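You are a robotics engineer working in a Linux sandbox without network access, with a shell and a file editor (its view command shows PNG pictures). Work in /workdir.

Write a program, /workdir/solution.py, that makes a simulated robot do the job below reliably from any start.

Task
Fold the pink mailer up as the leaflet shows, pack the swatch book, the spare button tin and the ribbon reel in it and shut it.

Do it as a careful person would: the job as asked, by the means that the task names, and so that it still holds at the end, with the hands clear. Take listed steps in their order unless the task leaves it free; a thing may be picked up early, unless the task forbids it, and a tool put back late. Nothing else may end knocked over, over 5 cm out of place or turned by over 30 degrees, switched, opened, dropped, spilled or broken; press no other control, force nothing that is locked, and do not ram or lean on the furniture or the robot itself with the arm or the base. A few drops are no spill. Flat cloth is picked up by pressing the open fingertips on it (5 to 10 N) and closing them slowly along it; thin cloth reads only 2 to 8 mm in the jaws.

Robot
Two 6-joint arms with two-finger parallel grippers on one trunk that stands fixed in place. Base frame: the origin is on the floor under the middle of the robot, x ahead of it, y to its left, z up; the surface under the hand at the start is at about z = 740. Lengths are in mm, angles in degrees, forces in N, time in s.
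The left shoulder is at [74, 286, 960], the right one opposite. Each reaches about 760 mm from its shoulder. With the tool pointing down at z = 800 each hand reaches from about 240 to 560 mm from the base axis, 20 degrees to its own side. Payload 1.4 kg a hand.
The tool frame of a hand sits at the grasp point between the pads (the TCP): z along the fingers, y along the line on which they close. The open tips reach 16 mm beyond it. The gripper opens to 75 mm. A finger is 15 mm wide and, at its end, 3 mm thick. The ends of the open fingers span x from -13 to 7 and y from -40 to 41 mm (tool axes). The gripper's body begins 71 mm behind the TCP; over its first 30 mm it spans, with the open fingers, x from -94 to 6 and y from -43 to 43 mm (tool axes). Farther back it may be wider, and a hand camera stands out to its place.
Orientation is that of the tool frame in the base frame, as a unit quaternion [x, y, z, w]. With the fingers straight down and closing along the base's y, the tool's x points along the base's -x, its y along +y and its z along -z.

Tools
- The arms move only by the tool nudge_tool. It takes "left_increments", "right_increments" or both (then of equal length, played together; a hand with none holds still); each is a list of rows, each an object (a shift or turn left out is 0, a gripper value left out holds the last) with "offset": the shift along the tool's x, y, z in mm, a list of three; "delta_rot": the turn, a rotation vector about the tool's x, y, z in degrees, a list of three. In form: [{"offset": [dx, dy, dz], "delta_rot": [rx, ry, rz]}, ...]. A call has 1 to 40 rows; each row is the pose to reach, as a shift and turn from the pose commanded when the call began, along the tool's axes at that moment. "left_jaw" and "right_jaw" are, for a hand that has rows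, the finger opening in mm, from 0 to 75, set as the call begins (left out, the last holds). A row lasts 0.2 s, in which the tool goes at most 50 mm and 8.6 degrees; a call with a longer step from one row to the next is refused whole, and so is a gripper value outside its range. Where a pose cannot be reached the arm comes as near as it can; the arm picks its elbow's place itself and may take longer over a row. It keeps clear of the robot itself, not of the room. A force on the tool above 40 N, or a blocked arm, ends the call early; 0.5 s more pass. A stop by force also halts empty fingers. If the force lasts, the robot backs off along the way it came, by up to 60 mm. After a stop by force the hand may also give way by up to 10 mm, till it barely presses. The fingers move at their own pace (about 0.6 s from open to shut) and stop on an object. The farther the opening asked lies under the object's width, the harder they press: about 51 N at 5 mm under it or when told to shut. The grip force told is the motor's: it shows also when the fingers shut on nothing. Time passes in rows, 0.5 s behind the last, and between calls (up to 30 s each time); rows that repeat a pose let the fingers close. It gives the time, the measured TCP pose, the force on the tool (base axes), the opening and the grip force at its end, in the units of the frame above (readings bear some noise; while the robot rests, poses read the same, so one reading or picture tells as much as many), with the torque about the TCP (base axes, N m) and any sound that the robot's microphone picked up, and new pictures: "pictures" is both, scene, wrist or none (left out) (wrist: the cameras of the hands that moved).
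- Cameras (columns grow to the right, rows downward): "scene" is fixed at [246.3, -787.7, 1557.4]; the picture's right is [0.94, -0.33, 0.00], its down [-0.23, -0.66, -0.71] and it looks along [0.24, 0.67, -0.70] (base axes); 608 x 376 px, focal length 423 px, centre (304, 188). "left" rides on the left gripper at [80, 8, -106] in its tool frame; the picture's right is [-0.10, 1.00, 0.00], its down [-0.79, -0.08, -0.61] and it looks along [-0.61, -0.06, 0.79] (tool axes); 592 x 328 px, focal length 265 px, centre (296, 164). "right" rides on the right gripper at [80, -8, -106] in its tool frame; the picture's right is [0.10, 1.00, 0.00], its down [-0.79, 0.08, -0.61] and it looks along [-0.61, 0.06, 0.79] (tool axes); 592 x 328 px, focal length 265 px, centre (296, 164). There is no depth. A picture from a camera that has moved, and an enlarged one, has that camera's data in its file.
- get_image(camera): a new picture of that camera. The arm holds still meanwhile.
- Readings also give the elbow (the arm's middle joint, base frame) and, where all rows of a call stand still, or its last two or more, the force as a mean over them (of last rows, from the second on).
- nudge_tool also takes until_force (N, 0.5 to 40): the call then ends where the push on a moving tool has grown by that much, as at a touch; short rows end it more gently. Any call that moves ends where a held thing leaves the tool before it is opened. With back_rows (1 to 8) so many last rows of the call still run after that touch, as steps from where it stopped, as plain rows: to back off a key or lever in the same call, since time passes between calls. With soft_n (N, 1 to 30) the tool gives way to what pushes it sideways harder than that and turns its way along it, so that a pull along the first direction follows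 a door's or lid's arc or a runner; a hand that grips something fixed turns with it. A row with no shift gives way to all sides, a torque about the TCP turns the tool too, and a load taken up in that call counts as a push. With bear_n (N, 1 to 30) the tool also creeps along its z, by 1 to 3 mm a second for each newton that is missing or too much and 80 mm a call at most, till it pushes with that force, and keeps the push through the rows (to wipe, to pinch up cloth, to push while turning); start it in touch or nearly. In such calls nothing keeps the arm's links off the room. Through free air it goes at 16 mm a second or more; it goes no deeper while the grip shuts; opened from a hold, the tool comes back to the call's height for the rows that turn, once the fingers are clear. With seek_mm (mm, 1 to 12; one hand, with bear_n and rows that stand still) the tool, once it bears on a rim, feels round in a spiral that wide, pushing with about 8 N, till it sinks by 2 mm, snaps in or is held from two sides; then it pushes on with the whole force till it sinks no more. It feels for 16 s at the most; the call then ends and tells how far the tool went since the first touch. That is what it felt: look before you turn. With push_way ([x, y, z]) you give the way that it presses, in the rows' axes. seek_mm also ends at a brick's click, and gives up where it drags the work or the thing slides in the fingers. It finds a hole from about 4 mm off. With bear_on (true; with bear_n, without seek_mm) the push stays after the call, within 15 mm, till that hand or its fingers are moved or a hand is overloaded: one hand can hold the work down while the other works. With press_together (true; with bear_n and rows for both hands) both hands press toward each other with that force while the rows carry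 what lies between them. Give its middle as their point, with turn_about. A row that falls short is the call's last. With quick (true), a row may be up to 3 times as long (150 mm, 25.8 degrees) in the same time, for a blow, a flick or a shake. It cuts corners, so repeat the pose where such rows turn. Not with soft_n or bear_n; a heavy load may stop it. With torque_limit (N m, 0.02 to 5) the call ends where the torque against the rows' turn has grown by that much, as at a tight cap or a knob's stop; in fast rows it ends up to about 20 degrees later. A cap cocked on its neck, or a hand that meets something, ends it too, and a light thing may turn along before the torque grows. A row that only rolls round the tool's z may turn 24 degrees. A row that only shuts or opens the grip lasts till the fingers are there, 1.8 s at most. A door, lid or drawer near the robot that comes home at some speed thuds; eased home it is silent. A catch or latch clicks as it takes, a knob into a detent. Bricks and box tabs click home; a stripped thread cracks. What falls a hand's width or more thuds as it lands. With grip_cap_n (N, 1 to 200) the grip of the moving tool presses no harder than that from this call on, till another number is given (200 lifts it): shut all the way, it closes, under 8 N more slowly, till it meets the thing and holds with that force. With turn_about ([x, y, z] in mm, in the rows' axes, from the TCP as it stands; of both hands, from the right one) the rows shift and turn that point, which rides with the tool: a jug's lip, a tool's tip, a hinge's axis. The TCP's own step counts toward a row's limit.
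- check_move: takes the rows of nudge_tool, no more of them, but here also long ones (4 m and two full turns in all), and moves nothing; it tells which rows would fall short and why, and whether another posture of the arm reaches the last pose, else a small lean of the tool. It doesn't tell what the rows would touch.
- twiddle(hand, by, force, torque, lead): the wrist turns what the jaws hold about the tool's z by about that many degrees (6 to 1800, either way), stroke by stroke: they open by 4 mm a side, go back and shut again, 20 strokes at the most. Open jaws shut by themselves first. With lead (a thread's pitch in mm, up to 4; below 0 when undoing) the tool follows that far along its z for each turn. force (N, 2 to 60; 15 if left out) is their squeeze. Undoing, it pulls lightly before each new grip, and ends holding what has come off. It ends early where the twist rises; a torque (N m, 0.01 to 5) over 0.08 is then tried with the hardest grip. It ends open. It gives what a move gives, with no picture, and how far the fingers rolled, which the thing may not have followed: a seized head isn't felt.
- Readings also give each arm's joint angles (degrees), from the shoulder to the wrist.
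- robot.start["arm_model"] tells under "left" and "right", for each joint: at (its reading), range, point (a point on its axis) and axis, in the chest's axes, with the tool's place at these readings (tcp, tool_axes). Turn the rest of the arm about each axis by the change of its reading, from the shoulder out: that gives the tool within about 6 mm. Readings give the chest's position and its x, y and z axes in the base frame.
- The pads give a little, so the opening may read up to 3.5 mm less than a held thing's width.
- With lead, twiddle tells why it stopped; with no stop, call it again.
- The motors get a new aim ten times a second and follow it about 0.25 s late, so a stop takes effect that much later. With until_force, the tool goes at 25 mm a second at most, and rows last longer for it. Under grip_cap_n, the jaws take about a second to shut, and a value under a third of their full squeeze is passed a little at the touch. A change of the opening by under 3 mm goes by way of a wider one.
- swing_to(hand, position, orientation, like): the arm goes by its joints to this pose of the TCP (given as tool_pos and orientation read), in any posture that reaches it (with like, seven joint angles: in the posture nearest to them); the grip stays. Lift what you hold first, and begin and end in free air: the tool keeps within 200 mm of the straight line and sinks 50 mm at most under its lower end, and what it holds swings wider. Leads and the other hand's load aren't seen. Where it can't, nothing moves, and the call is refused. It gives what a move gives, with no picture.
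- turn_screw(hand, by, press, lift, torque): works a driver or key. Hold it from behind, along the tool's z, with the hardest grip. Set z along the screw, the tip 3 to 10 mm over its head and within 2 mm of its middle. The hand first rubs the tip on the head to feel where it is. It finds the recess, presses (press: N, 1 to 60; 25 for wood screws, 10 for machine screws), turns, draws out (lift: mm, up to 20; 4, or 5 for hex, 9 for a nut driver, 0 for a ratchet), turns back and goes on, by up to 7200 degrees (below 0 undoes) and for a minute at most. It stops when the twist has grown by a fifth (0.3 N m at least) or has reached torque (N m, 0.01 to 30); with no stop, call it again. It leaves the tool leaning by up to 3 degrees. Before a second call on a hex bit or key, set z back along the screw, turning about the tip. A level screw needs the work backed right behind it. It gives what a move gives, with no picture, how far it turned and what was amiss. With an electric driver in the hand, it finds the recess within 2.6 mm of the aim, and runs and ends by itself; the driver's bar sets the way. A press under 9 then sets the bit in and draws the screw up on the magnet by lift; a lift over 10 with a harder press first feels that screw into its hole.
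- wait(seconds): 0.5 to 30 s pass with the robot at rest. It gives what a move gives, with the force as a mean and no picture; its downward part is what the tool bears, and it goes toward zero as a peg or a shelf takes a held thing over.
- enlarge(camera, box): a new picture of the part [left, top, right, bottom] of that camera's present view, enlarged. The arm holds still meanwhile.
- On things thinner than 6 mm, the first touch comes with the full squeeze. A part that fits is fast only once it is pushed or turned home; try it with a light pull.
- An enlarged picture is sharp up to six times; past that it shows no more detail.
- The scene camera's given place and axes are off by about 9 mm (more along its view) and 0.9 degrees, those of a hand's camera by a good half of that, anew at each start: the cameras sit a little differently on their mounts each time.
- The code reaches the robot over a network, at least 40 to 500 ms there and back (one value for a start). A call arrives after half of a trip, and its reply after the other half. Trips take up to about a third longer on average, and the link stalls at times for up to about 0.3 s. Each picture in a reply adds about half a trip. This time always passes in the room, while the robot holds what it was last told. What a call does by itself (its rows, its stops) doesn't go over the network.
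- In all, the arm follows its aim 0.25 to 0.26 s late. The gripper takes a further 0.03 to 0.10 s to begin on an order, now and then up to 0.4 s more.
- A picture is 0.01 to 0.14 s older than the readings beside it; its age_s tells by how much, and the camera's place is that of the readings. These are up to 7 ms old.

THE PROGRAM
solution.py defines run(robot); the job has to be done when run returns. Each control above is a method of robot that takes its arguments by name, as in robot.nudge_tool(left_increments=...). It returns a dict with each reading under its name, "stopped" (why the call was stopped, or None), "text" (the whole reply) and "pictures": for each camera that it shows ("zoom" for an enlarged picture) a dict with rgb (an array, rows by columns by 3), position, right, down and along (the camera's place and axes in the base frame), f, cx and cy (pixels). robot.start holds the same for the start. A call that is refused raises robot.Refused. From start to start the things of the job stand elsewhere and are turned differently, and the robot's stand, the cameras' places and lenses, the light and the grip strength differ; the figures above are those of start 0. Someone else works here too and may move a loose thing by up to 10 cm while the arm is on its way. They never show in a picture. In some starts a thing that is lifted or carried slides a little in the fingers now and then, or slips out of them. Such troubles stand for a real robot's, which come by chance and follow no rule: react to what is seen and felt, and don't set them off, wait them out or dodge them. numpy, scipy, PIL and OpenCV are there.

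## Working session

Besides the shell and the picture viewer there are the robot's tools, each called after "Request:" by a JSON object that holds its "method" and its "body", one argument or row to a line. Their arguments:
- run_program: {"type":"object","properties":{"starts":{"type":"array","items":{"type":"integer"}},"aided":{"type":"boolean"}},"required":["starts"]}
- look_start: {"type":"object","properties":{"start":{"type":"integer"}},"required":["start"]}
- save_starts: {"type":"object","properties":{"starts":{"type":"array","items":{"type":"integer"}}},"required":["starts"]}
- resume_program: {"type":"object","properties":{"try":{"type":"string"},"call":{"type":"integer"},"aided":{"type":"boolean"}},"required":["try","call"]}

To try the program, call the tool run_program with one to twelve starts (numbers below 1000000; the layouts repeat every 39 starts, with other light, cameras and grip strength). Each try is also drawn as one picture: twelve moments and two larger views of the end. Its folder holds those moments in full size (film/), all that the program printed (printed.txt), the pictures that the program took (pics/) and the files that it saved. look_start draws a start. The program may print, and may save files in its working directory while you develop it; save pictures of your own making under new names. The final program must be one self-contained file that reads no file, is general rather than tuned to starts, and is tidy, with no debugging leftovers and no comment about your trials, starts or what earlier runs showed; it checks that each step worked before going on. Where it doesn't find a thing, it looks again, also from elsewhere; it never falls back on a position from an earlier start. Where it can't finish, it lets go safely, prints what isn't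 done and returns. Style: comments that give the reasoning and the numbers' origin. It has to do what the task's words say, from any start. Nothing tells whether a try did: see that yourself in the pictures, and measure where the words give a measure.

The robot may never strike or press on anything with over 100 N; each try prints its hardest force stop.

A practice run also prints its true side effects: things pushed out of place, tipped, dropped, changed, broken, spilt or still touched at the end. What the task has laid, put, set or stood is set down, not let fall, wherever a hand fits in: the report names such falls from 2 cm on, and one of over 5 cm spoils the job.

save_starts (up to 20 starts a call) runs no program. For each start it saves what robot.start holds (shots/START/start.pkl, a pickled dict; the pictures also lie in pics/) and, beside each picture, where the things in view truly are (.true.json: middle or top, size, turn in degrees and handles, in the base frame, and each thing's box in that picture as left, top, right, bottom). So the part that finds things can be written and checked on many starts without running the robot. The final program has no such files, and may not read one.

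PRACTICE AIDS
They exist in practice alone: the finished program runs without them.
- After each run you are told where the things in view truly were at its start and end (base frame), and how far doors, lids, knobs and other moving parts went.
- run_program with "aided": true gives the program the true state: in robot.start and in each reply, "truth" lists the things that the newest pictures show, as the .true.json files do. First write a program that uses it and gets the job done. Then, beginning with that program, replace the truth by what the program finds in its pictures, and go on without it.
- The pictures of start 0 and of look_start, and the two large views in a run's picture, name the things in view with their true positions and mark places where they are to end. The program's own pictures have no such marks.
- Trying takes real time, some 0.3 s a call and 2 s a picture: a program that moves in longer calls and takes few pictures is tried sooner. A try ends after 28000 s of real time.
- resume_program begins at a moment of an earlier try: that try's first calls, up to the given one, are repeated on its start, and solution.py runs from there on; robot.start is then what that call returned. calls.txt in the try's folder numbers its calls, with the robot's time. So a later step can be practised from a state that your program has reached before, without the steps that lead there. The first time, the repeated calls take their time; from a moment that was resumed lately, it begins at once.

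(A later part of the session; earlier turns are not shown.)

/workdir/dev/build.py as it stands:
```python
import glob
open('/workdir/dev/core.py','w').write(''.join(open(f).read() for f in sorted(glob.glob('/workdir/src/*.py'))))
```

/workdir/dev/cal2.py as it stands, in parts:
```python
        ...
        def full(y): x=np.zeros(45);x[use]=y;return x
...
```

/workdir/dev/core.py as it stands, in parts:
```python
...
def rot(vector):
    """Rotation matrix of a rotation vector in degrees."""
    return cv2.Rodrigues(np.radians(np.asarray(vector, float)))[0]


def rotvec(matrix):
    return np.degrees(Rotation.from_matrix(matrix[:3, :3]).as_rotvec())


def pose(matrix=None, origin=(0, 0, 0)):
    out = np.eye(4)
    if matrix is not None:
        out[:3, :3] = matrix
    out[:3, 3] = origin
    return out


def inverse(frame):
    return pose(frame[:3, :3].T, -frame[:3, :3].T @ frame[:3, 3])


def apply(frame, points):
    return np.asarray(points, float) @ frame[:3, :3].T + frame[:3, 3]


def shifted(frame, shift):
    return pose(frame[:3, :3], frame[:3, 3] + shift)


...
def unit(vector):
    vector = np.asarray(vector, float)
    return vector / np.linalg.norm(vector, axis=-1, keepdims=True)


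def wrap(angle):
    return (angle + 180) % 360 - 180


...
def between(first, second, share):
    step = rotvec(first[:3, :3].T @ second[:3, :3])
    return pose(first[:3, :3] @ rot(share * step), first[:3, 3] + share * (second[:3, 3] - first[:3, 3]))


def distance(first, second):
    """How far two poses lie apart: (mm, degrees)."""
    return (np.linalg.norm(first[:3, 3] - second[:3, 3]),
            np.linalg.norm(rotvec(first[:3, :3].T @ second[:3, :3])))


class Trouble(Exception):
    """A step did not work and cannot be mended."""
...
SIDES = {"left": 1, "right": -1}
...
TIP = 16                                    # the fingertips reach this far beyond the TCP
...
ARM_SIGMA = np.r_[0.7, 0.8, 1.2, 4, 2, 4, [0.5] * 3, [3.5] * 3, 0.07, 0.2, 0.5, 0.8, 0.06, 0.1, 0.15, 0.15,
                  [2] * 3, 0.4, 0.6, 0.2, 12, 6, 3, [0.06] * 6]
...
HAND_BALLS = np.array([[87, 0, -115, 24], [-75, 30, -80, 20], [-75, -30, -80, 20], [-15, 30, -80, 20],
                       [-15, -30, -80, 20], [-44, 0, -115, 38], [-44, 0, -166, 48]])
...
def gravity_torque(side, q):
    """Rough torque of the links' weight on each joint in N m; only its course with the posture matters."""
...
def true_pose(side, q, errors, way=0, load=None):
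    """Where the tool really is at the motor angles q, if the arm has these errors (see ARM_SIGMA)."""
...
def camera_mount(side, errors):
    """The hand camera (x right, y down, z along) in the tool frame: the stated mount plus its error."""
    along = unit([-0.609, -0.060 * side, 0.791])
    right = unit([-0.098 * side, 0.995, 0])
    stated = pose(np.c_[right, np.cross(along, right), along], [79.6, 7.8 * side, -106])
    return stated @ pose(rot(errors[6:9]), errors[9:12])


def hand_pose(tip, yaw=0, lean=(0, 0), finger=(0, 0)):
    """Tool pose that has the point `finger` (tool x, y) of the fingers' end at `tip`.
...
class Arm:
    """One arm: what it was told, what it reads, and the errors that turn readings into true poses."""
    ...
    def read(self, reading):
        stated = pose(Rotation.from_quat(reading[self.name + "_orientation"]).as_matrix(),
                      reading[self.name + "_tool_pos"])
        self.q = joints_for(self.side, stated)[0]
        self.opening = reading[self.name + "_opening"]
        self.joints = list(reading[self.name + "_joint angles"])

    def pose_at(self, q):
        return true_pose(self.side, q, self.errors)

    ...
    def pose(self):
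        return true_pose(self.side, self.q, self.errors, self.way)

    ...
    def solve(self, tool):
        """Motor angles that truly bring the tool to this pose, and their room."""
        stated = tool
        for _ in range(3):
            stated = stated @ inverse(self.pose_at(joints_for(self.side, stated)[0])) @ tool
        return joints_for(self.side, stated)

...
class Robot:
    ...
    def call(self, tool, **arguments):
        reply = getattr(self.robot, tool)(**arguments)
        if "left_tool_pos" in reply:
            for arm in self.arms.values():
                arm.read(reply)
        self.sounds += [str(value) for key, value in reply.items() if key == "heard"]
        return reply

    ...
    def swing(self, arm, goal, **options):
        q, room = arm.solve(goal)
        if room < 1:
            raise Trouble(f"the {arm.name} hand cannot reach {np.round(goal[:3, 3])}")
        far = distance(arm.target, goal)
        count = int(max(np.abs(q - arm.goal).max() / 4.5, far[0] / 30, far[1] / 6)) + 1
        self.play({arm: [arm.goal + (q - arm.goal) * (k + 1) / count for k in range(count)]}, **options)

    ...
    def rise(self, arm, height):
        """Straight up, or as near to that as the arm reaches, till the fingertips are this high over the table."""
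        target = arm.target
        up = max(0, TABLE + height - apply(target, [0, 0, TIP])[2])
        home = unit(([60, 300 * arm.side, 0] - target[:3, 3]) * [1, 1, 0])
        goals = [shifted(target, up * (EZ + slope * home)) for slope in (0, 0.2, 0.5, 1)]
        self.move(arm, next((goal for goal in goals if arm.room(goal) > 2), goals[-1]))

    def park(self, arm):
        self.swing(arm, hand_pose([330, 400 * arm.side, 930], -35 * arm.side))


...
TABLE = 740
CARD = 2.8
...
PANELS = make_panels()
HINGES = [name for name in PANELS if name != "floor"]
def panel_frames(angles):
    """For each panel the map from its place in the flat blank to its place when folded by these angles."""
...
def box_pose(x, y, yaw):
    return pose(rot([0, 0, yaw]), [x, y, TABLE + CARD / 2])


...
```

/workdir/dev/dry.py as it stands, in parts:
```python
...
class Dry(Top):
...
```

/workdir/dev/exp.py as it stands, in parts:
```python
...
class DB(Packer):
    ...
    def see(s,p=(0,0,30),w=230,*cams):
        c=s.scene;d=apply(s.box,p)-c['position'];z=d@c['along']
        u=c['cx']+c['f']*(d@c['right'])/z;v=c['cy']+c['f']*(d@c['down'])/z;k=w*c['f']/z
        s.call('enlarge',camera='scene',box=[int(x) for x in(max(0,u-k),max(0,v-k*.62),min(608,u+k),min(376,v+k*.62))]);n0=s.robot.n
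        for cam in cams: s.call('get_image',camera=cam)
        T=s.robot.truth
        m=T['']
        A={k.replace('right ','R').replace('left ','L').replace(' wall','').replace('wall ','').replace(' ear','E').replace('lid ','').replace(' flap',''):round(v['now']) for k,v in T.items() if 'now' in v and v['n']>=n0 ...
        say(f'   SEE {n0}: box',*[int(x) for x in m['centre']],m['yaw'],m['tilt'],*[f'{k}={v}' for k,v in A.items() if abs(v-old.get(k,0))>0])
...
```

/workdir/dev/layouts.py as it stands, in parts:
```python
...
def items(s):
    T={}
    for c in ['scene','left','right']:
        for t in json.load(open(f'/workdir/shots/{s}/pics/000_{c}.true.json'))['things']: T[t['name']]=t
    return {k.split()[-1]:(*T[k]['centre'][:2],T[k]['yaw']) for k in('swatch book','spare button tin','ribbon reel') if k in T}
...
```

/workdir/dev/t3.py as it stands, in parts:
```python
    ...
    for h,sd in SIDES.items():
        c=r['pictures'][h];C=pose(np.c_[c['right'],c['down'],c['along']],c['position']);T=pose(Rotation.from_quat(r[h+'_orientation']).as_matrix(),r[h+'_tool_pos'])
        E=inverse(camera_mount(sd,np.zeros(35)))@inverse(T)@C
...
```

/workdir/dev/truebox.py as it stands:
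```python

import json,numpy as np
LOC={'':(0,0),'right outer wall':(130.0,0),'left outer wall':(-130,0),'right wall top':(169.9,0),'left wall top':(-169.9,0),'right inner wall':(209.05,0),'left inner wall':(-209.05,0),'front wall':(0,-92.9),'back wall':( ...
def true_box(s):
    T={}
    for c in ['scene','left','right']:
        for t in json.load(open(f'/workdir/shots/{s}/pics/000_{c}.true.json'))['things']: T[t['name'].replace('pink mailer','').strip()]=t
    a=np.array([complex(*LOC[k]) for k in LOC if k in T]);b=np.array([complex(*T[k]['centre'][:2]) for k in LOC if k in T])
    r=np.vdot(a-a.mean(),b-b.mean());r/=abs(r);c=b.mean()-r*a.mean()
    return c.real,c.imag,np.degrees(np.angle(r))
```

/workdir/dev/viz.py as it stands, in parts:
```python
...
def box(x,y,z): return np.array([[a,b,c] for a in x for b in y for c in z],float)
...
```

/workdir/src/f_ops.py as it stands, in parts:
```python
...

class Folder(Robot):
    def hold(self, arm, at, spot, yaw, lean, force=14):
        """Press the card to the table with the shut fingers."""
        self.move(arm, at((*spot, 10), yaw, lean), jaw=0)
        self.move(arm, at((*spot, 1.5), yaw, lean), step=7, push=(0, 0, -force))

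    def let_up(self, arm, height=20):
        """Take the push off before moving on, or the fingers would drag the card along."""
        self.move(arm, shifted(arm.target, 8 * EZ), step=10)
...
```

View /workdir/dev/a.png

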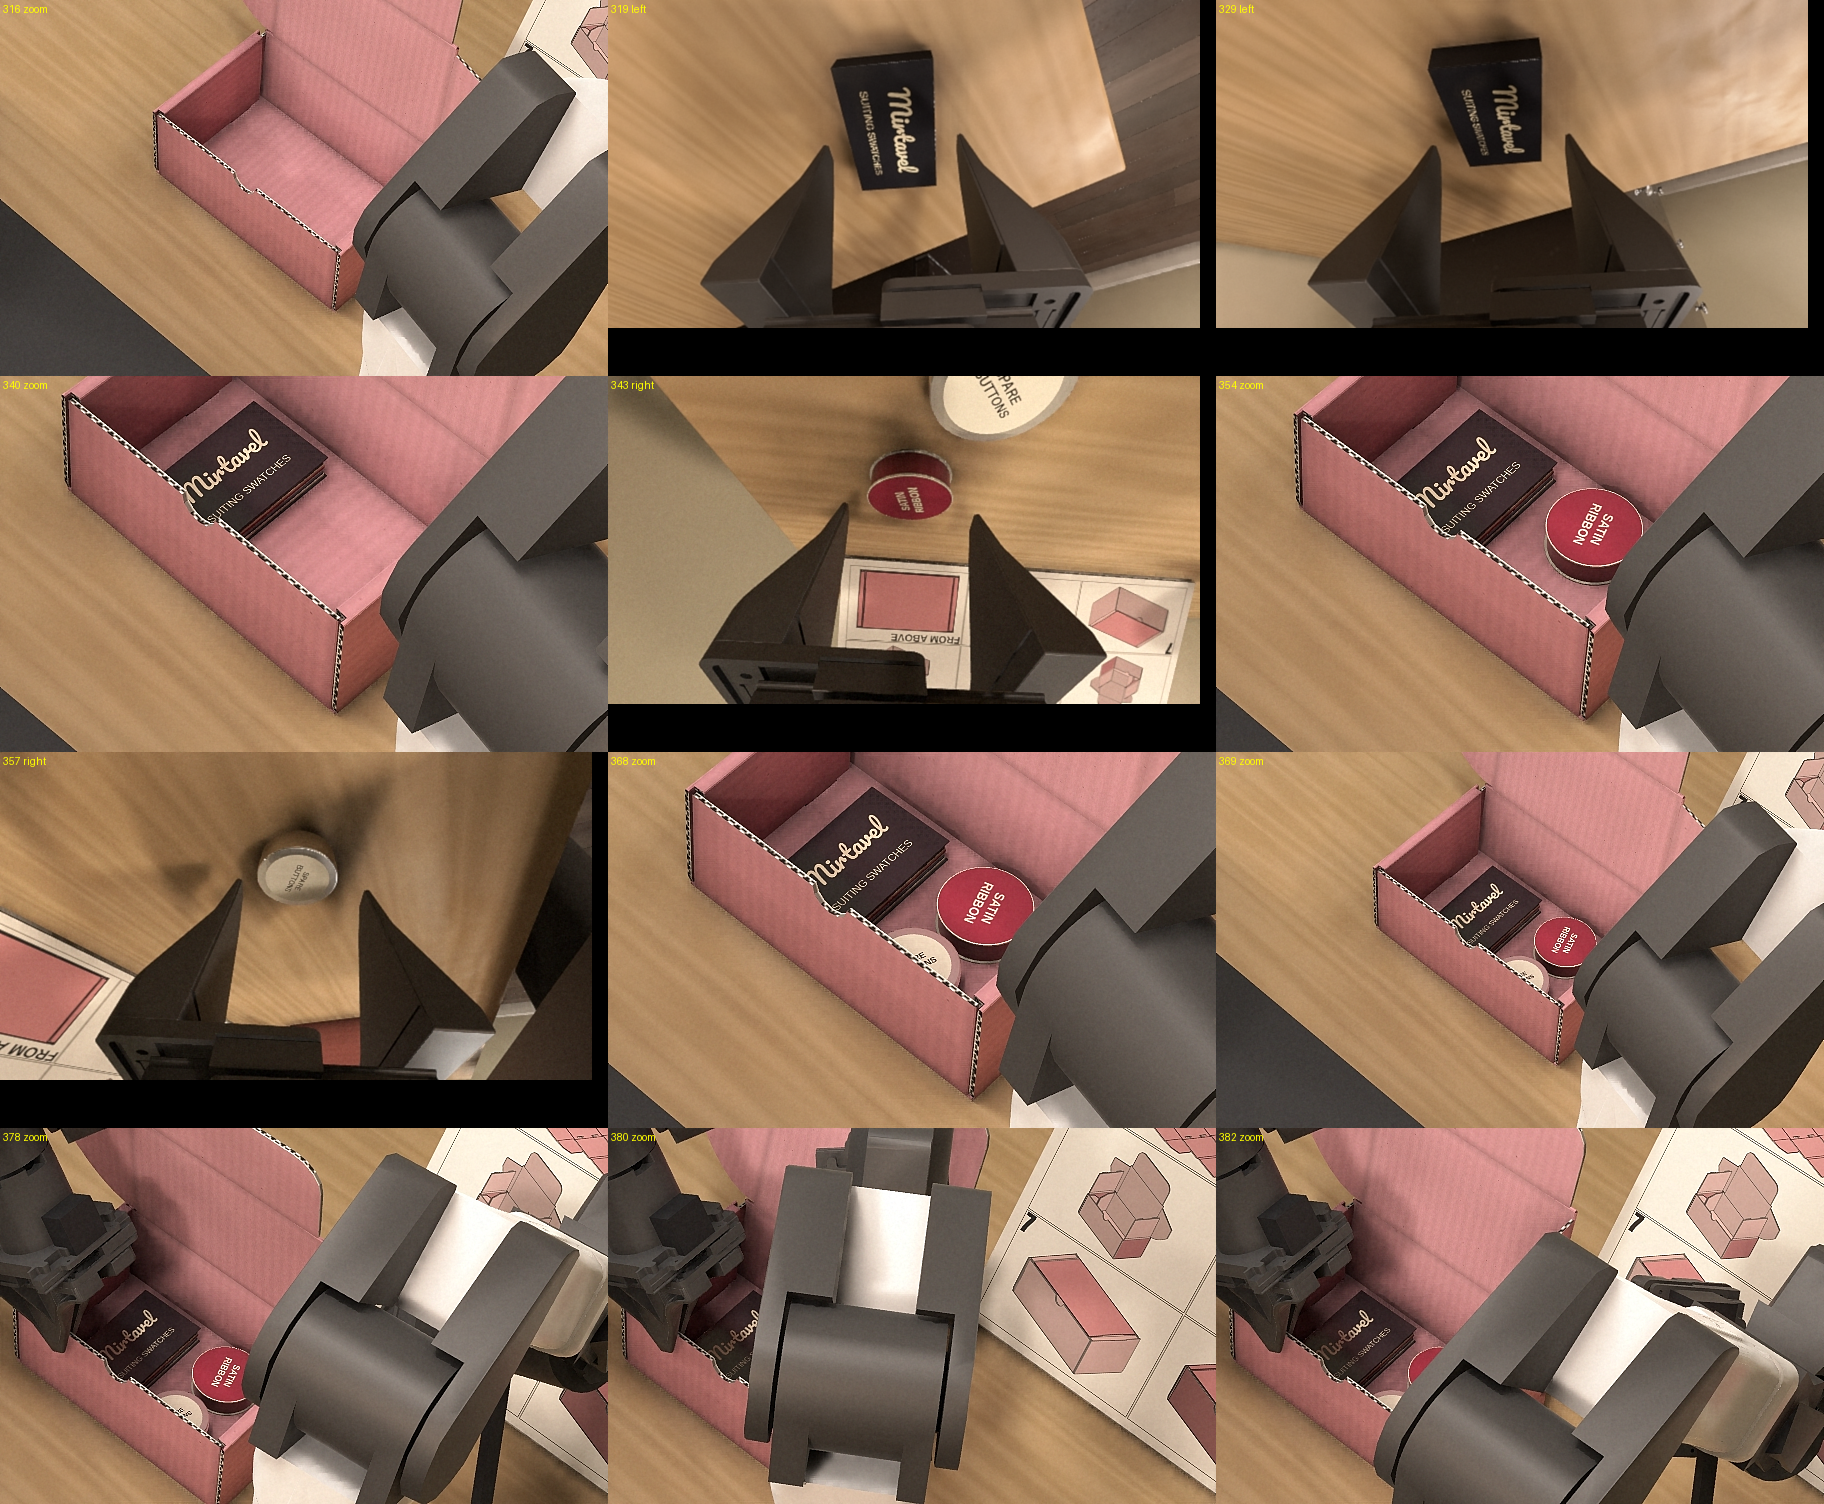

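```bash
cd /workdir; cat > src/e1_vision.py <<'E'


# ---------------------------------------------------------------- pictures

CELL = 4                                    # mm of the table in one cell of a view from above
GRID = np.stack(np.meshgrid(np.arange(100., 900, CELL), np.arange(-660., 720, CELL), TABLE, indexing="ij"), -1)[:, :, 0]


def pinkness(rgb):
    """About 0.11 on the card and 0 on wood or anything grey, in warm light as in cold."""
    return (rgb[..., 0] + rgb[..., 2] - 2 * rgb[..., 1]) / (rgb.sum(-1) + 30)


def blueness(rgb):
    """About -0.14 on the wood and 0 on the card, also where the red channel is burnt out."""
    return (rgb[..., 2] - rgb[..., 1]) / (rgb[..., 2] + rgb[..., 1] + 20)


class View:
    """A picture, and the camera's pose by the present knowledge of the arm's errors."""

    def __init__(self, picture, arm=None):
        self.rgb = picture["rgb"].astype(np.float32)
        self.focal, self.centre = picture["f"], np.array([picture["cx"], picture["cy"]]) - 0.5
        self.camera = pose(np.c_[picture["right"], picture["down"], picture["along"]], picture["position"])
        self.arm = arm
        self.open = np.ones(self.rgb.shape[:2], np.float32)         # 1 where the own hand is not in the way
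        if arm:
            self.q, self.way = arm.q.copy(), arm.way.copy()
            self.update()
            self.mask_hand(arm.opening / 2)

    def update(self):
        side, errors = self.arm.side, self.arm.errors
        self.camera = true_pose(side, self.q, errors, self.way) @ camera_mount(side, errors)

    def mask_hand(self, half):
        """Each finger is a wedge that is 24 mm thick and 86 mm wide where it meets the gripper's body."""
        hulls = [[(x, sign * (half + y), z) for z, back, thick in ((TIP + 4, -9, 7), (-68, -84, 30))
                  for x in (back, 10) for y in (-4, thick)] for sign in (1, -1)]
        hulls.append([(x, y, z) for x in (-94, 8) for y in (-50, 50) for z in (-62, -95)])
        for hull in hulls:
            corners = self.project(apply(self.arm.pose, hull))
            cv2.fillConvexPoly(self.open, cv2.convexHull(np.round(corners).astype(np.int32)), 0)

    def project(self, points):
        local = apply(inverse(self.camera), points)
        return np.where(local[..., 2:] > 1, local[..., :2] / np.maximum(local[..., 2:], 1) * self.focal + self.centre, -99)

    def sample(self, image, points):
        """An image's values at a table of points in the room; 0 outside the picture."""
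        return cv2.remap(image, self.project(points).astype(np.float32), None, cv2.INTER_LINEAR)

    def evidence(self):
        """For each pixel 1 on card, -1 on wood and 0 on anything else."""
        rgb = cv2.blur(self.rgb, (3, 3))
        pink, blue, lit = pinkness(rgb), blueness(rgb), rgb[..., 1] > 45
        card = lit & (pink < 0.24) & ((pink > 0.06) | (pink > 0.02) & (blue > -0.04) & (rgb[..., 1] > 190))
        wood = lit & (pink < 0.045) & (blue < -0.07)
        return self.open * (card.astype(np.float32) - wood)


# ---------------------------------------------------------------- finding the mailer in pictures

def draw_blank(scale, size, yaw=0):
    """The flat blank with each panel's number (from 1), at `scale` mm a cell, its origin in the middle."""
    image = np.zeros((2 * size + 1, 2 * size + 1), np.uint8)
    for number, panel in enumerate(PANELS.values(), 1):
        corners = panel.outline @ rot([0, 0, yaw])[:2, :2].T / scale + size
        cv2.fillPoly(image, [np.round(corners[:, ::-1] * 16).astype(np.int32)], number, shift=4)
    return image


PANEL_MAP = draw_blank(0.5, 640)


def panel_at(points):
    cells = np.clip(np.round(points[..., :2] * 2) + 640, 0, 1280).astype(int)
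    return PANEL_MAP[cells[..., 0], cells[..., 1]]


def make_rim(step=4):
    """Points on all panels' outlines: panel number, place, outward direction, and whether the card is cut there."""
    rim = []
    for number, panel in enumerate(PANELS.values(), 1):
        for start, end in zip(panel.outline, np.roll(panel.outline, -1, axis=0)):
            count = int(np.linalg.norm(end - start) / step)
            way = unit(end - start)
            rim += [(number, *(start + (end - start) * (k + 0.5) / count), 0, way[1], -way[0], 0) for k in range(count)]
    rim = np.array(rim)
    return rim[:, 0].astype(int), rim[:, 1:4], rim[:, 4:], panel_at(rim[:, 1:4] + rim[:, 4:]) == 0


RIM_PANEL, RIM, RIM_OUT, RIM_CUT = make_rim()
OUTLINE = RIM[RIM_CUT & (panel_at(RIM + 7 * RIM_OUT) == 0)]


def carried_by(hinge):
    """Which points of the rim turn with this hinge."""
    def hangs_on(name):
        return name is not None and (name == hinge or hangs_on(PANELS[name].parent))

    return np.array([False] + [hangs_on(name) for name in PANELS])[RIM_PANEL]


CARRIED = {name: carried_by(name) for name in HINGES}


def match_blank(views, yaws=range(-180, 180, 5)):
    """Where the flat blank fits best into these views of the table, and the share of it that they bear out."""
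    seen = np.array([view.sample(view.evidence(), GRID) for view in views])
    size, best = 90, (-1, None)
    evidence = np.pad(seen.sum(0) / np.maximum(np.abs(seen).sum(0), 1), size)
    for yaw in yaws:
        card = (draw_blank(CELL, size, yaw) > 0).astype(np.float32)
        pattern = 2 * card - cv2.dilate(card, np.ones((21, 21)))            # card inside, 40 mm of table round it
        _, score, _, (column, row) = cv2.minMaxLoc(cv2.matchTemplate(evidence, pattern, cv2.TM_CCORR))
        if score / np.abs(pattern).sum() > best[0]:
            best = score / np.abs(pattern).sum(), box_pose(*GRID[row, column, :2], yaw)
    return best[1], best[0]


def card_depth(frames, eye, points):
    """How far along each line from the eye (0) through a point (1) the first card lies; inf if there is none."""
    depth = np.full(points.shape[:-1], np.inf)
    for number, frame in enumerate(frames, 1):
        start = (eye - frame[:3, 3]) @ frame[:3, :3]
        rays = (points - eye) @ frame[:3, :3]
        share = -start[2] / np.where(rays[..., 2] == 0, 1e-9, rays[..., 2])
        hit = (share > 0) & (share < depth) & (panel_at(start + share[..., None] * rays) == number)
        depth[hit] = share[hit]
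    return depth


def placed_panels(box, angles):
    return np.array([box @ frame for frame in panel_frames(angles).values()])


def trace_edges(view, pink, frames, reach):
    """Look for the pink faces' edges within `reach` pixels of where the model has them.

    Gives the numbers of the rim's points that should show, their places, the direction of the search (scaled
    to pixels a mm), by how many pixels the edge lies farther out, and whether there was one.
    """
    eye, own = view.camera[:3, 3], frames[RIM_PANEL - 1]
    points = np.einsum("nij,nj->ni", own[:, :3, :3], RIM) + own[:, :3, 3]
    outward, normal = np.einsum("nij,nj->ni", own[:, :3, :3], RIM_OUT), own[:, :3, 2]
    face = normal * np.sign(((eye - points) * normal).sum(1))[:, None] * CARD / 2
    points += face
    pixel = np.linalg.norm(points - eye, axis=1)[:, None] / view.focal
    across = unit(np.cross(np.cross(normal, outward), points - eye))
    across *= np.sign((across * outward).sum(1))[:, None]
    cut_width = -2 * (face * across).sum(1) / pixel[:, 0]
    before, inside, outside, lower = card_depth(
        frames, eye, np.array([points, points - 3 * pixel * across, points + 5 * pixel * across,
                               points - 2 * face + 0.5 * outward]))
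    # An edge shows against the room, or against more card if the grey corrugation of the cut lies between.
    shows = (before > 0.99) & (inside < np.inf) & ((outside == np.inf) | RIM_CUT & (cut_width > 1.5) & (lower > 1))
    shows &= view.sample(view.open, points[:, None] + (pixel * across)[:, None] * [[-4], [4]]).min(1) > 0.99
    index = np.flatnonzero(shows)
    if not len(index):
        return index, points[index], across[index], np.zeros(0), np.zeros(0, bool)
    steps = np.arange(-reach - 5, reach + 5.1, 0.5)
    line = points[index, None] + (pixel * across)[index, None] * steps[:, None]
    values, light = view.sample(pink, line), view.sample(view.rgb[..., 1] * view.open, line)
    fall = values[:, 8:-12] - values[:, 12:-8]
    # What is dark right behind an edge is a hand in front of the card; what is dark before it is not card.
    lit = (light[:, 20:] > 0.35 * light[:, 6:-14]) & (light[:, 6:-14] > 40) & (values[:, 5:-15] > 0.035)
    rating = fall * lit * (1 - 0.3 * np.abs(steps[10:-10]) / reach)
    best, rows = 1 + rating[:, 1:-1].argmax(1), np.arange(len(index))
    early, peak, late = (fall[rows, best + k] for k in (-1, 0, 1))
    offset = steps[10 + best] + np.clip((late - early) / np.maximum(2 * peak - early - late, 1e-6) / 4, -0.25, 0.25)
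    return index, points[index], (across / pixel)[index], offset, rating[rows, best] > 0.025


class Fit:
    """The mailer's place, some of its hinges and the cameras' poses, drawn onto the edges in the pictures.

    `loose` is how well the place (mm, deg), the cameras (deg, mm) and each hinge (deg) are known before.
    """

    def __init__(self, views, box, angles, loose, reaches):
        hinges = [name for name in loose if name in HINGES]
        sigma = np.r_[np.repeat(loose["box"], (2, 1)), [loose[name] for name in hinges],
                      np.tile(np.repeat(loose["camera"], 3), len(views))]
        first = 3 + len(hinges)
        pinks, stated = [pinkness(view.rgb) for view in views], [view.camera for view in views]
        x = np.zeros(len(sigma))
        self.box, self.angles = box, dict(angles)
        for reach in reaches:
            frames = placed_panels(self.box, self.angles)
            named = dict(zip(PANELS, frames))
            blocks, traced = [], []
            for k, (view, pink) in enumerate(zip(views, pinks)):
                index, points, across, offset, found = trace_edges(view, pink, frames, reach)

                def turning(centre):
                    return np.radians(np.cross(points - centre, across))

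                block = np.zeros((len(index), len(sigma)))
                block[:, :3] = np.c_[across[:, :2], turning(self.box[:3, 3])[:, 2]]
                for column, name in enumerate(hinges, 3):
                    frame, panel = named[name], PANELS[name]
                    block[:, column] = turning(apply(frame, panel.pivot)) @ frame[:3, :3] @ panel.axis * CARRIED[name][index]
                block[:, first + 6 * k:first + 6 * k + 6] = -np.c_[turning(view.camera[:3, 3]), across]
                blocks.append(block)
                traced.append((index, offset, found))
            slopes = np.concatenate(blocks) * sigma
            index, offset, found = map(np.concatenate, zip(*traced))
            step = np.zeros(len(sigma))
            for width in (reach / 2, reach / 4, reach / 6):
                # Neighbouring points share their errors, so each counts as if it were off by 1.5 pixels.
                weight = found / (1 + ((offset - slopes @ step) / max(width, 0.7)) ** 2) / 1.5 ** 2
                information = slopes.T @ (slopes * weight[:, None]) + np.eye(len(sigma))
                step = np.linalg.solve(information, slopes.T @ (weight * offset) - x / sigma)
            x += step * sigma
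            self.box = pose(rot([0, 0, x[2]]) @ box[:3, :3], box[:3, 3] + [x[0], x[1], 0])
            self.angles.update({name: angles.get(name, 0) + turn for name, turn in zip(hinges, x[3:])})
            for view, camera, change in zip(views, stated, x[first:].reshape(-1, 6)):
                view.camera = pose(rot(change[:3]) @ camera[:3, :3], camera[:3, 3] + change[3:])
        self.cameras = [view.camera for view in views]
        for view, camera in zip(views, stated):
            view.camera = camera
        self.covariance = np.linalg.inv(information) * np.outer(sigma, sigma)
        self.doubt = dict(zip(["x", "y", "yaw"] + hinges, np.sqrt(np.diag(self.covariance))))
        self.index, self.met = index, found & (np.abs(offset - slopes @ step) < 1.2)
        self.share = self.met.sum() / max(len(index), 1)
E
cat > dev/t2.py <<'E'
import pickle,sys,time
from viz import *
from truebox import true_box
np.set_printoptions(precision=1,suppress=True,linewidth=200)
for s in range(39):
    S=pickle.load(open(f'/workdir/shots/{s}/start.pkl','rb'));tb=np.array(true_box(s));t=time.time()
    A={n:Arm(n,S) for n in SIDES};V=[View(S['pictures'][n],A.get(n)) for n in('scene','left','right')]
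    M,sc=match_blank(V);yaw=np.degrees(np.arctan2(M[1,0],M[0,0]));o=f'{s} {sc:.2f} {np.r_[M[:2,3]-tb[:2],wrap(yaw-tb[2])]} {time.time()-t:.1f}s'
    for v in V:
        m,c=match_blank([v],yaw+np.arange(-12,13,4));f=Fit([v],m,{},{'box':(1e-3,1e-3),'camera':(4,25)},(24,16,10,6,4,3,3))
        C=box_pose(*tb)@inverse(m)@f.cameras[0];d=distance(C,v.camera)
        o+=f' | {c:.2f} {f.met.sum():3d} {f.share:.2f} d{d[0]:.0f},{d[1]:.1f}'
    print(o)
E
python3 dev/build.py; cd dev; python3 t2.py
```

```text
0 0.78 [ 3.7 -2.2  1.3] 0.4s | 0.67 330 0.75 d20,1.2 | 0.66 284 0.98 d8,0.8 | 0.50 213 0.96 d8,2.9
1 0.71 [ 6.9 13.  -3.7] 0.4s | 0.66 280 0.64 d20,0.5 | 0.70 311 0.97 d14,7.1 | 0.47 220 0.98 d15,7.3
2 0.71 [-3.8 -0.8  3.2] 0.4s | 0.58 235 0.53 d11,0.5 | 0.58 247 0.95 d15,5.6 | 0.64 301 0.97 d6,2.8
3 0.74 [-1.8  0.2 -1.7] 0.4s | 0.77 328 0.74 d8,0.7 | 0.51 213 0.95 d14,2.6 | 0.53 209 0.99 d11,5.0
4 0.81 [ -6.2 -10.6   4.6] 0.4s | 0.76 345 0.79 d9,0.8 | 0.66 314 0.96 d4,5.5 | 0.46 214 0.96 d15,7.0
5 0.85 [ 6.2 -7.2  1. ] 0.4s | 0.91 416 0.96 d18,1.3 | 0.58 282 0.99 d8,2.7 | 0.17  55 0.45 d23,4.2
6 0.85 [ 0.1 -2.7 -4. ] 0.4s | 0.76 338 0.77 d7,1.0 | 0.67 309 0.97 d6,3.9 | 0.50 282 0.97 d7,3.4
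7 0.81 [ -1.8 -15.    1.4] 0.4s | 0.83 365 0.84 d30,0.3 | 0.60 275 0.96 d7,4.8 | 0.60 321 0.98 d5,4.7
8 0.75 [-22.6  13.2  -0.6] 0.4s | 0.65 266 0.61 d30,1.2 | 0.56 224 0.98 d12,0.7 | 0.43 144 0.92 d4,3.3
9 0.70 [-1.3  0.4 -4.9] 0.4s | 0.73 311 0.71 d17,1.4 | 0.52 215 0.95 d8,4.1 | 0.48 189 0.95 d8,6.8
10 0.81 [-1.1 11.3  3.2] 0.4s | 0.81 389 0.88 d4,1.1 | 0.63 310 0.97 d4,2.2 | 0.57 300 0.98 d13,2.0
11 0.84 [  2.7 -13.6   1.5] 0.4s | 0.85 375 0.84 d15,0.4 | 0.74 359 0.98 d2,3.7 | 0.56 288 0.96 d8,3.3
12 0.80 [ 9.4 18.4  0.7] 0.4s | 0.67 303 0.69 d4,1.3 | 0.61 205 0.96 d12,4.1 | 0.57 252 0.95 d10,5.1
13 0.85 [-9.  14.4 -1.1] 0.4s | 0.78 370 0.84 d20,1.1 | 0.70 313 0.96 d14,3.5 | 0.60 249 0.96 d8,2.2
14 0.78 [ 3.8 -0.1  3.9] 0.3s | 0.69 309 0.71 d10,0.9 | 0.68 318 0.99 d9,4.0 | 0.53 242 0.94 d12,4.4
15 0.84 [ 8.7 11.4 -1.7] 0.3s | 0.92 423 0.95 d17,0.8 | 0.58 220 0.97 d9,3.5 | 0.58 232 0.96 d8,2.9
16 0.67 [ 9.4 22.8 -0.8] 0.3s | 0.60 261 0.60 d12,1.2 | 0.60 243 0.98 d7,2.3 | 0.50 269 0.99 d18,5.5
17 0.73 [ -2.5 -19.5  -2. ] 0.3s | 0.63 363 0.83 d21,1.5 | 0.74 329 0.97 d12,3.5 | 0.54 298 0.95 d5,3.0
18 0.79 [ 3.9  7.5 -1.7] 0.4s | 0.58 228 0.52 d8,0.8 | 0.60 228 0.97 d13,1.4 | 0.60 215 0.97 d9,2.7
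19 0.77 [ 1.  -3.6  1. ] 0.4s | 0.67 301 0.68 d17,0.9 | 0.58 221 0.96 d4,1.9 | 0.47 237 0.97 d10,3.0
20 0.77 [-4.5 11.1  2.6] 0.4s | 0.78 406 0.88 d20,1.1 | 0.55 247 0.97 d8,4.8 | 0.43 145 0.94 d9,2.4
21 0.85 [ 3.4  8.1 -0.8] 0.4s | 0.71 293 0.68 d18,0.2 | 0.60 284 0.99 d11,3.1 | 0.51 179 0.96 d13,2.3
22 0.74 [11.8 17.3  1.9] 0.4s | 0.74 356 0.80 d11,1.0 | 0.57 209 0.80 d15,2.0 | 0.41 259 0.95 d14,6.0
23 0.78 [  1.5 -13.5   2. ] 0.4s | 0.66 284 0.64 d18,0.4 | 0.65 349 0.97 d4,2.9 | 0.60 314 0.99 d5,1.3
24 0.74 [-7.   7.6  4.4] 0.4s | 0.77 382 0.88 d18,1.2 | 0.60 274 0.99 d5,3.6 | 0.56 266 0.97 d6,3.4
25 0.83 [ 7.3 -4.1 -0.9] 0.3s | 0.85 384 0.88 d4,1.0 | 0.68 303 0.98 d7,3.1 | 0.62 282 0.95 d6,2.2
26 0.74 [ 7.5 -4.8  0.1] 0.3s | 0.59 280 0.63 d16,1.5 | 0.62 234 0.96 d3,1.2 | 0.53 202 0.96 d7,2.0
27 0.82 [ 6.   4.8 -0. ] 0.4s | 0.73 351 0.79 d16,0.8 | 0.66 244 0.96 d6,2.2 | 0.55 223 0.96 d12,4.4
28 0.90 [-3.5  7.8  3. ] 0.4s | 0.82 377 0.85 d6,0.6 | 0.64 285 0.97 d15,5.1 | 0.56 210 0.95 d3,2.9
29 0.78 [ 3.4 -9.6 -1. ] 0.4s | 0.63 240 0.55 d23,0.6 | 0.58 240 0.97 d7,1.7 | 0.56 220 0.96 d9,3.5
30 0.72 [31.6 13.6  2.4] 0.3s | 0.70 301 0.69 d14,1.0 | 0.57 247 0.95 d14,2.2 | 0.40 302 0.98 d22,7.8
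31 0.85 [ -7.5 -16.7   0.9] 0.3s | 0.83 328 0.74 d14,1.2 | 0.60 232 0.97 d8,3.4 | 0.57 315 0.94 d10,0.9
32 0.78 [ 7.7 -7.   2.1] 0.3s | 0.72 365 0.84 d46,0.9 | 0.65 284 0.98 d11,2.4 | 0.55 289 0.95 d6,1.1
33 0.86 [ 25.3 -10.6  -2.7] 0.4s | 0.78 311 0.71 d21,1.6 | 0.62 259 0.95 d14,4.9 | 0.29  58 0.34 d21,3.6
34 0.76 [ 4.8 -3.3 -2. ] 0.4s | 0.82 364 0.83 d15,0.5 | 0.66 287 0.98 d12,3.4 | 0.55 252 0.92 d12,0.9
35 0.79 [ 6.4  0.2 -3.3] 0.4s | 0.88 383 0.86 d13,0.5 | 0.73 282 0.96 d5,2.3 | 0.58 290 0.97 d8,2.4
36 0.78 [17.4  9.  -1.1] 0.4s | 0.94 438 0.98 d10,1.2 | 0.72 313 0.98 d6,2.1 | 0.61 343 0.98 d12,4.0
37 0.69 [10.  -1.1 -4.6] 0.4s | 0.64 265 0.61 d15,0.9 | 0.54 248 0.89 d3,2.8 | 0.68 319 0.97 d7,3.6
38 0.75 [-0.9  3.  -0.7] 0.3s | 0.81 346 0.80 d8,1.0 | 0.56 242 0.99 d12,3.6 | 0.45 170 0.96 d11,2.1
```

```bash
cd /workdir; cat > src/e2_calibrate.py <<'E'


# ---------------------------------------------------------------- learning the arms' errors

FINGER_ENDS = np.array([[5.4, -38.8, 15.6], [5.4, 38.8, 15.6]])     # the open fingers' corners that the camera sees
NEAR = 500                                  # until the table has been seen, the hands stay this near to the robot
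UNMODELLED = np.diag(np.repeat([0.08, 0.4], 3) ** 2)                # of a camera's pose, in deg and mm


def find_finger_end(view, guess):
    """The upper end of the dark finger near this pixel, if it stands against something light."""
    column, row = np.round(guess).astype(int) - 22
    light = cv2.resize(view.rgb[row:row + 48, column:column + 44].mean(-1), None, fx=6, fy=6,
                       interpolation=cv2.INTER_CUBIC)
    if np.percentile(light[:36], 5) < 85:
        return None
    dark = light < (np.median(light[:60]) + np.percentile(light, 4)) / 2
    labels = cv2.connectedComponents(dark.astype(np.uint8))[1]
    if not labels[-1].any():
        return None
    finger = labels == np.bincount(labels[-1][labels[-1] > 0]).argmax()
    top = finger.any(1).argmax()
    end = np.flatnonzero(finger[min(top + 9, len(finger) - 1)])
    if top < 10 or len(end) > 60:
        return None
    return np.array([column + (end.mean() + 0.5) / 6, row + top / 6]) - 0.5


def least_squares(misfit, sigma, rounds=6):
    """Gauss-Newton on unknowns that lie round 0 with these sigmas. `misfit` gives rows; a row far off counts less."""
    x = np.zeros(len(sigma))
    for turn in range(rounds):
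        rows = misfit(x)
        slopes = np.array([(misfit(x + step) - rows).ravel() * 1e3 for step in np.diag(sigma * 1e-3)]).T
        weight = np.repeat(1 / (1 + (rows ** 2).mean(1) / (4 + 1e4 * 0.05 ** turn)), rows.shape[1])
        x -= sigma * np.linalg.solve(slopes.T @ (slopes * weight[:, None]) + np.eye(len(x)),
                                     slopes.T @ (weight * rows.ravel()) + x / sigma)
    return x


class Looker(Robot):
    def picture(self, arm):
        return View(self.call("get_image", camera=arm.name)["pictures"][arm.name], arm)

    def way_is_free(self, arm, tool):
        """Whether a swing to this pose stays near the robot and clear of it, and well above the table."""
        q, room = arm.solve(tool)
        if room < 8:
            return False
        for share in np.linspace(1, 0.1, 10):
            hand = arm.pose_at(arm.goal + share * (q - arm.goal))
            balls = apply(hand, np.r_[HAND_BALLS[:, :3], [[0, -40, TIP], [0, 40, TIP]]])
            radii = np.r_[HAND_BALLS[:, 3], 0, 0]
            if (arm.room(hand) < 4 or (balls[:, 2] - radii).min() < TABLE + 50
                    or (balls[:, 0] + radii - (balls[:, 2] - TABLE) / 4).max() > NEAR):
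                return False
        return True

    def survey(self, arm):
        """Pictures of the hand's own side of the table. The hand ends parked."""
        views = []
        for x, y, z, yaw, lean in ((340, 230, 950, 35, 15), (370, 400, 940, -5, 20), (330, 400, 930, -35, 0)):
            self.swing(arm, hand_pose([x, y * arm.side, z], yaw * arm.side, (-lean, 0)), rest=2)
            views.append(self.picture(arm))
        return views

    def tour(self, arm, count):
        """Pictures of the flat blank from postures like those of the work: low, and leaning to the hand's side."""
        chance, outline, views = np.random.default_rng(0), apply(self.box, OUTLINE), []
        for attempt in range(20000):
            lean = chance.normal((-8, 14 * arm.side), 22)
            tool = hand_pose(chance.uniform((250, -90, 800), (500, 250, 910)) * [1, arm.side, 1],
                             arm.side * chance.uniform(-120, 60), lean)
            local = apply(inverse(tool @ camera_mount(arm.side, arm.errors)), outline)
            across, down = local[:, :2].T / np.maximum(local[:, 2], 1)
            # The picture reaches to 1.1 and 0.6 of the focal length; the fingers cover much of its lower half.
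            shown = (np.abs(across) < 1.05) & (down > -0.56) & (down < np.where(np.abs(across) < 0.27, 0.4, 0.03))
            if np.linalg.norm(lean) < 55 and shown.mean() > 0.45 - attempt / 1e5 and self.way_is_free(arm, tool):
                self.swing(arm, tool, rest=2)
                views.append(self.picture(arm))
                if len(views) == count:
                    break
        self.rise(arm, 150)
        self.park(arm)
        return views

    def sight_blank(self, view):
        """The camera's pose against the flat blank, or None if the picture shows too little of it."""
        box, _ = match_blank([view], rotvec(self.box)[2] + np.arange(-12, 13, 4))
        fit = Fit([view], box, {}, {"box": (1e-3, 1e-3), "camera": (4, 25)}, (24, 16, 10, 6, 4, 3, 3))
        if fit.met.sum() < 120 or fit.share < 0.75:
            return None
        scale = np.linalg.cholesky(np.linalg.inv(fit.covariance[3:, 3:] + UNMODELLED)).T
        return view, gravity_torque(view.arm.side, view.q), fit, scale

    def adjust(self, sightings):
        """Fit both arms' errors and the blank's place to the sightings, and the cameras' mounts to the fingers."""
        count, rough, ends, known = len(ARM_SIGMA), self.box, {}, {}
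        for arm in self.arms.values():
            views = [view for view, *_ in sightings if view.arm is arm]
            found = [[find_finger_end(view, end) for end in view.project(apply(view.hand, FINGER_ENDS))]
                     for view in views]
            found = [pair for pair in found if all(end is not None for end in pair)]
            if len(views) < 7 or not found:
                raise Trouble(f"the {arm.name} camera did not see enough of the mailer to learn the arm's errors")
            ends[arm] = (np.median(found, axis=0) - views[0].centre) / views[0].focal, views[0].focal

        def unpack(x):
            box = shifted(rough @ pose(rot([0, 0, x[-1]])), [x[-3], x[-2], 0])
            return box, {self.left: x[:count], self.right: x[count:2 * count]}

        def rows_of(arm, errors, box):
            mount, rows = camera_mount(arm.side, errors), []
            for view, load, fit, scale in sightings:
                if view.arm is arm:
                    camera = fit.box @ inverse(box) @ true_pose(arm.side, view.q, errors, view.way, load) @ mount
                    seen = fit.cameras[0]
                    rows.append(scale @ np.r_[rotvec(seen[:3, :3] @ camera[:3, :3].T), seen[:3, 3] - camera[:3, 3]])
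            local = apply(inverse(mount), FINGER_ENDS)
            # The fingers' ends are found to about 0.4 pixels.
            return rows + [np.r_[(local[:, :2] / local[:, 2:] - ends[arm][0]).ravel() * ends[arm][1] / 0.4, 0, 0]]

        def misfit(x):
            box, errors = unpack(x)
            keys = {arm: (arm, errors[arm].tobytes(), box.tobytes()) for arm in errors}
            for arm, key in keys.items():
                if key not in known:
                    known[key] = rows_of(arm, errors[arm], box)
            return np.concatenate([known[key] for key in keys.values()])

        x = least_squares(misfit, np.r_[ARM_SIGMA, ARM_SIGMA, 30, 30, 5])
        self.box, errors = unpack(x)
        for arm in errors:
            arm.errors = errors[arm]
        self.misfit = misfit(x)
        if np.median(np.abs(self.misfit)) > 2:
            raise Trouble("the arms' errors could not be learnt")

    def calibrate(self):
        """Find the blank, then use it as the target from which the arms' errors are learnt."""
        start = self.robot.start["pictures"]
        views = [View(start[name], arm) for name, arm in self.arms.items()]
        for arm in self.arms.values():
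            self.park(arm)
        for arm in self.arms.values():
            views += self.survey(arm)
        self.box, share = match_blank(views + [View(start["scene"])])
        if share < 0.5:
            self.box = box_pose(400, 0, -90)
            for arm in self.arms.values():
                views += self.tour(arm, 4)
            self.box, share = match_blank(views)
        if share < 0.5:
            raise Trouble("the mailer was not found")
        for arm in self.arms.values():
            views += self.tour(arm, 12)
        self.views = views
        self.adjust([sighting for sighting in map(self.sight_blank, views) if sighting])
        for view in views:
            view.update()
        return views
E
python3 - <<'E'
import re
p='/workdir/src/e1_vision.py';s=open(p).read()
s=s.replace("""        side, errors = self.arm.side, self.arm.errors
        self.camera = true_pose(side, self.q, errors, self.way) @ camera_mount(side, errors)
""","""        self.hand = true_pose(self.arm.side, self.q, self.arm.errors, self.way)
        self.camera = self.hand @ camera_mount(self.arm.side, self.arm.errors)
""").replace("apply(self.arm.pose, hull)","apply(self.hand, hull)")
open(p,'w').write(s)
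p='/workdir/src/f_ops.py';s=open(p).read()
s=s.replace("class Folder(Robot):","class Folder(Looker):");open(p,'w').write(s)
E
python3 dev/build.py; cat dev/plan.py | head -30; cat dev/rp.sh
```

```text
from viz import *
np.set_printoptions(precision=1,suppress=True,linewidth=200)
def W(M,tip,yaw=0,lean=(0,0),finger=(0,0)): return M@hand_pose(tip,yaw+90,lean,finger)
def room_gap(cl):
    """gap to platform and to the nearest leaflet"""
    p=np.concatenate([v for k,v in cl.items() if k!='fore'])
    g=np.hypot(np.maximum(p[:,0]-150,0),np.maximum(p[:,2]-850,0)).min()
    d=np.maximum(((510-p[:,0])*.85+(p[:,2]-740)*.53),p[:,1]+20)
    return g,d.min()
def score(side,T,M,ang,jaw=0,skip=(),other=None,full=False,cap=20):
    q,room=joints_for(side,T)
    if room<3 and not full: return room-50
    cl=arm_cloud(side,q,jaw)
    c=clear(cl,M,ang,skip,cap)
    # fingers near the tip may be close to card by design
    c={k:(v*2.5 if k[0].startswith('fin') else v*4+8 if k[0].startswith('tip') else v) for k,v in c.items()}
    g,l=room_gap(cl);c['body','']=g-25;c['leaflet','']=l;c['room','']=room*1.5
    if other is not None: c['other','']=other.query(np.concatenate(list(cl.values()))[::3],distance_upper_bound=60)[0].min()
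    if full: return q,{f'{k[0]}/{k[1]}':int(v) for k,v in sorted(c.items(),key=lambda t:t[1])[:4] if v<cap+10}
    return min(cap,min(c.values()))
def tree(side,T,jaw):
    return cKDTree(np.concatenate(list(arm_cloud(side,joints_for(side,T)[0],jaw).values())))
def search(side,M,way,n=500,other=None,yaws=(-180,180),maxlean=70,seed=0,w=.06,cap=20):
    """way: list of (tip, ang, jaw, finger, skip). returns the best orientation path"""
    rng=np.random.default_rng(seed)
    O=np.c_[rng.uniform(*yaws,n*3),rng.uniform(-maxlean,maxlean,(n*3,2))];O=O[np.hypot(O[:,1],O[:,2])<maxlean][:n]
    f=lambda i,o:score(side,W(M,way[i][0],o[0],o[1:],way[i][3]),M,way[i][1],way[i][2],way[i][4],other,cap=cap)
    cand=[]
    for i in range(len(way)):
        s=np.array([f(i,o) for o in O]);k=np.argsort(-s)[:40];cand.append((O[k],s[k]))
#!/bin/bash
ls -d /workdir/runs/* | sort | tail -${1:-1}
```

```bash
cd /workdir/dev; cat > t2.py <<'E'
from dry import *
from truebox import true_box
import time
for s in (0,7,8,29,25):
    D=Dry(box_pose(*true_box(s)));P=[]
    def pic(arm): P.append(np.r_[arm.tip,arm.q]);return 1
    D.picture=pic;t=time.time()
    for a in D.arms.values():
        D.survey(a);v=D.tour(a,12);print(s,a.name,len(v),round(time.time()-t,1));Q=np.array(P[-12:]);print(Q.min(0).round(),Q.max(0).round())
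E
python3 t2.py 2>&1 | cut -c1-200
```

```text
tour:739 l room 5@[-258.   67.   68.]
tour:739 l room 7@[-264.   70.   73.]
0 left 12 1.5
[260. -84. 810.   1. -19.  88.  11.  43. -82.] [472. 248. 903.  56.  44. 153.  70. 120. 100.]
0 right 12 3.1
[ 266. -248.  810.  -12.  -24.   97.    2.   48.  -73.] [478.  62. 901.  60.  29. 153.  60. 132. 106.]
tour:739 l room 5@[-239.  107.   68.]
tour:739 l room 4@[-239.  109.   70.]
7 left 12 1.6
[266.   8. 810. -11. -20.  88.  11.  54. -71.] [472. 236. 902.  54.  34. 152.  57. 120.  81.]
7 right 12 3.4
[ 260. -155.  821.   17.  -20.   54.   -4.   60.  -65.] [484.  84. 890.  59.  54. 154.  58. 113. 100.]
8 left 12 1.2
[270. -39. 810.   5. -26.  57.  15.  73.  34.] [466. 230. 890.  58.  51. 156.  78. 128.  81.]
8 right 12 2.5
[ 270. -227.  821.  -12.  -20.   54.   -4.   39.  -65.] [484.  70. 890.  46.  54. 154.  60.  95.  32.]
tour:739 l room 5@[-238.  -77.   68.]
tour:739 l room 7@[-246.  -78.   73.]
29 left 12 1.4
[260. -84. 805.   1. -19.  85.  11.  43. -82.] [472. 248. 903.  56.  44. 153.  70. 105. 100.]
29 right 12 3.2
[ 254. -248.  810.   13.  -20.   97.   13.   65.  -73.] [339.  84. 889.  60.  29. 152.  61. 123. 106.]
tour:739 l room 5@[184.  17.  68.]
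tour:739 l room 4@[186.  15.  70.]
25 left 12 1.6
[261.   8. 810. -11. -20.  88. -21.  54. -82.] [472. 248. 902.  54.  34. 161.  57. 120.  81.]
25 right 12 3.3
[ 266. -248.  810.  -12.  -20.   69.   -7.   53.  -77.] [467.  47. 899.  49.  40. 152.  61. 112.  32.]
```

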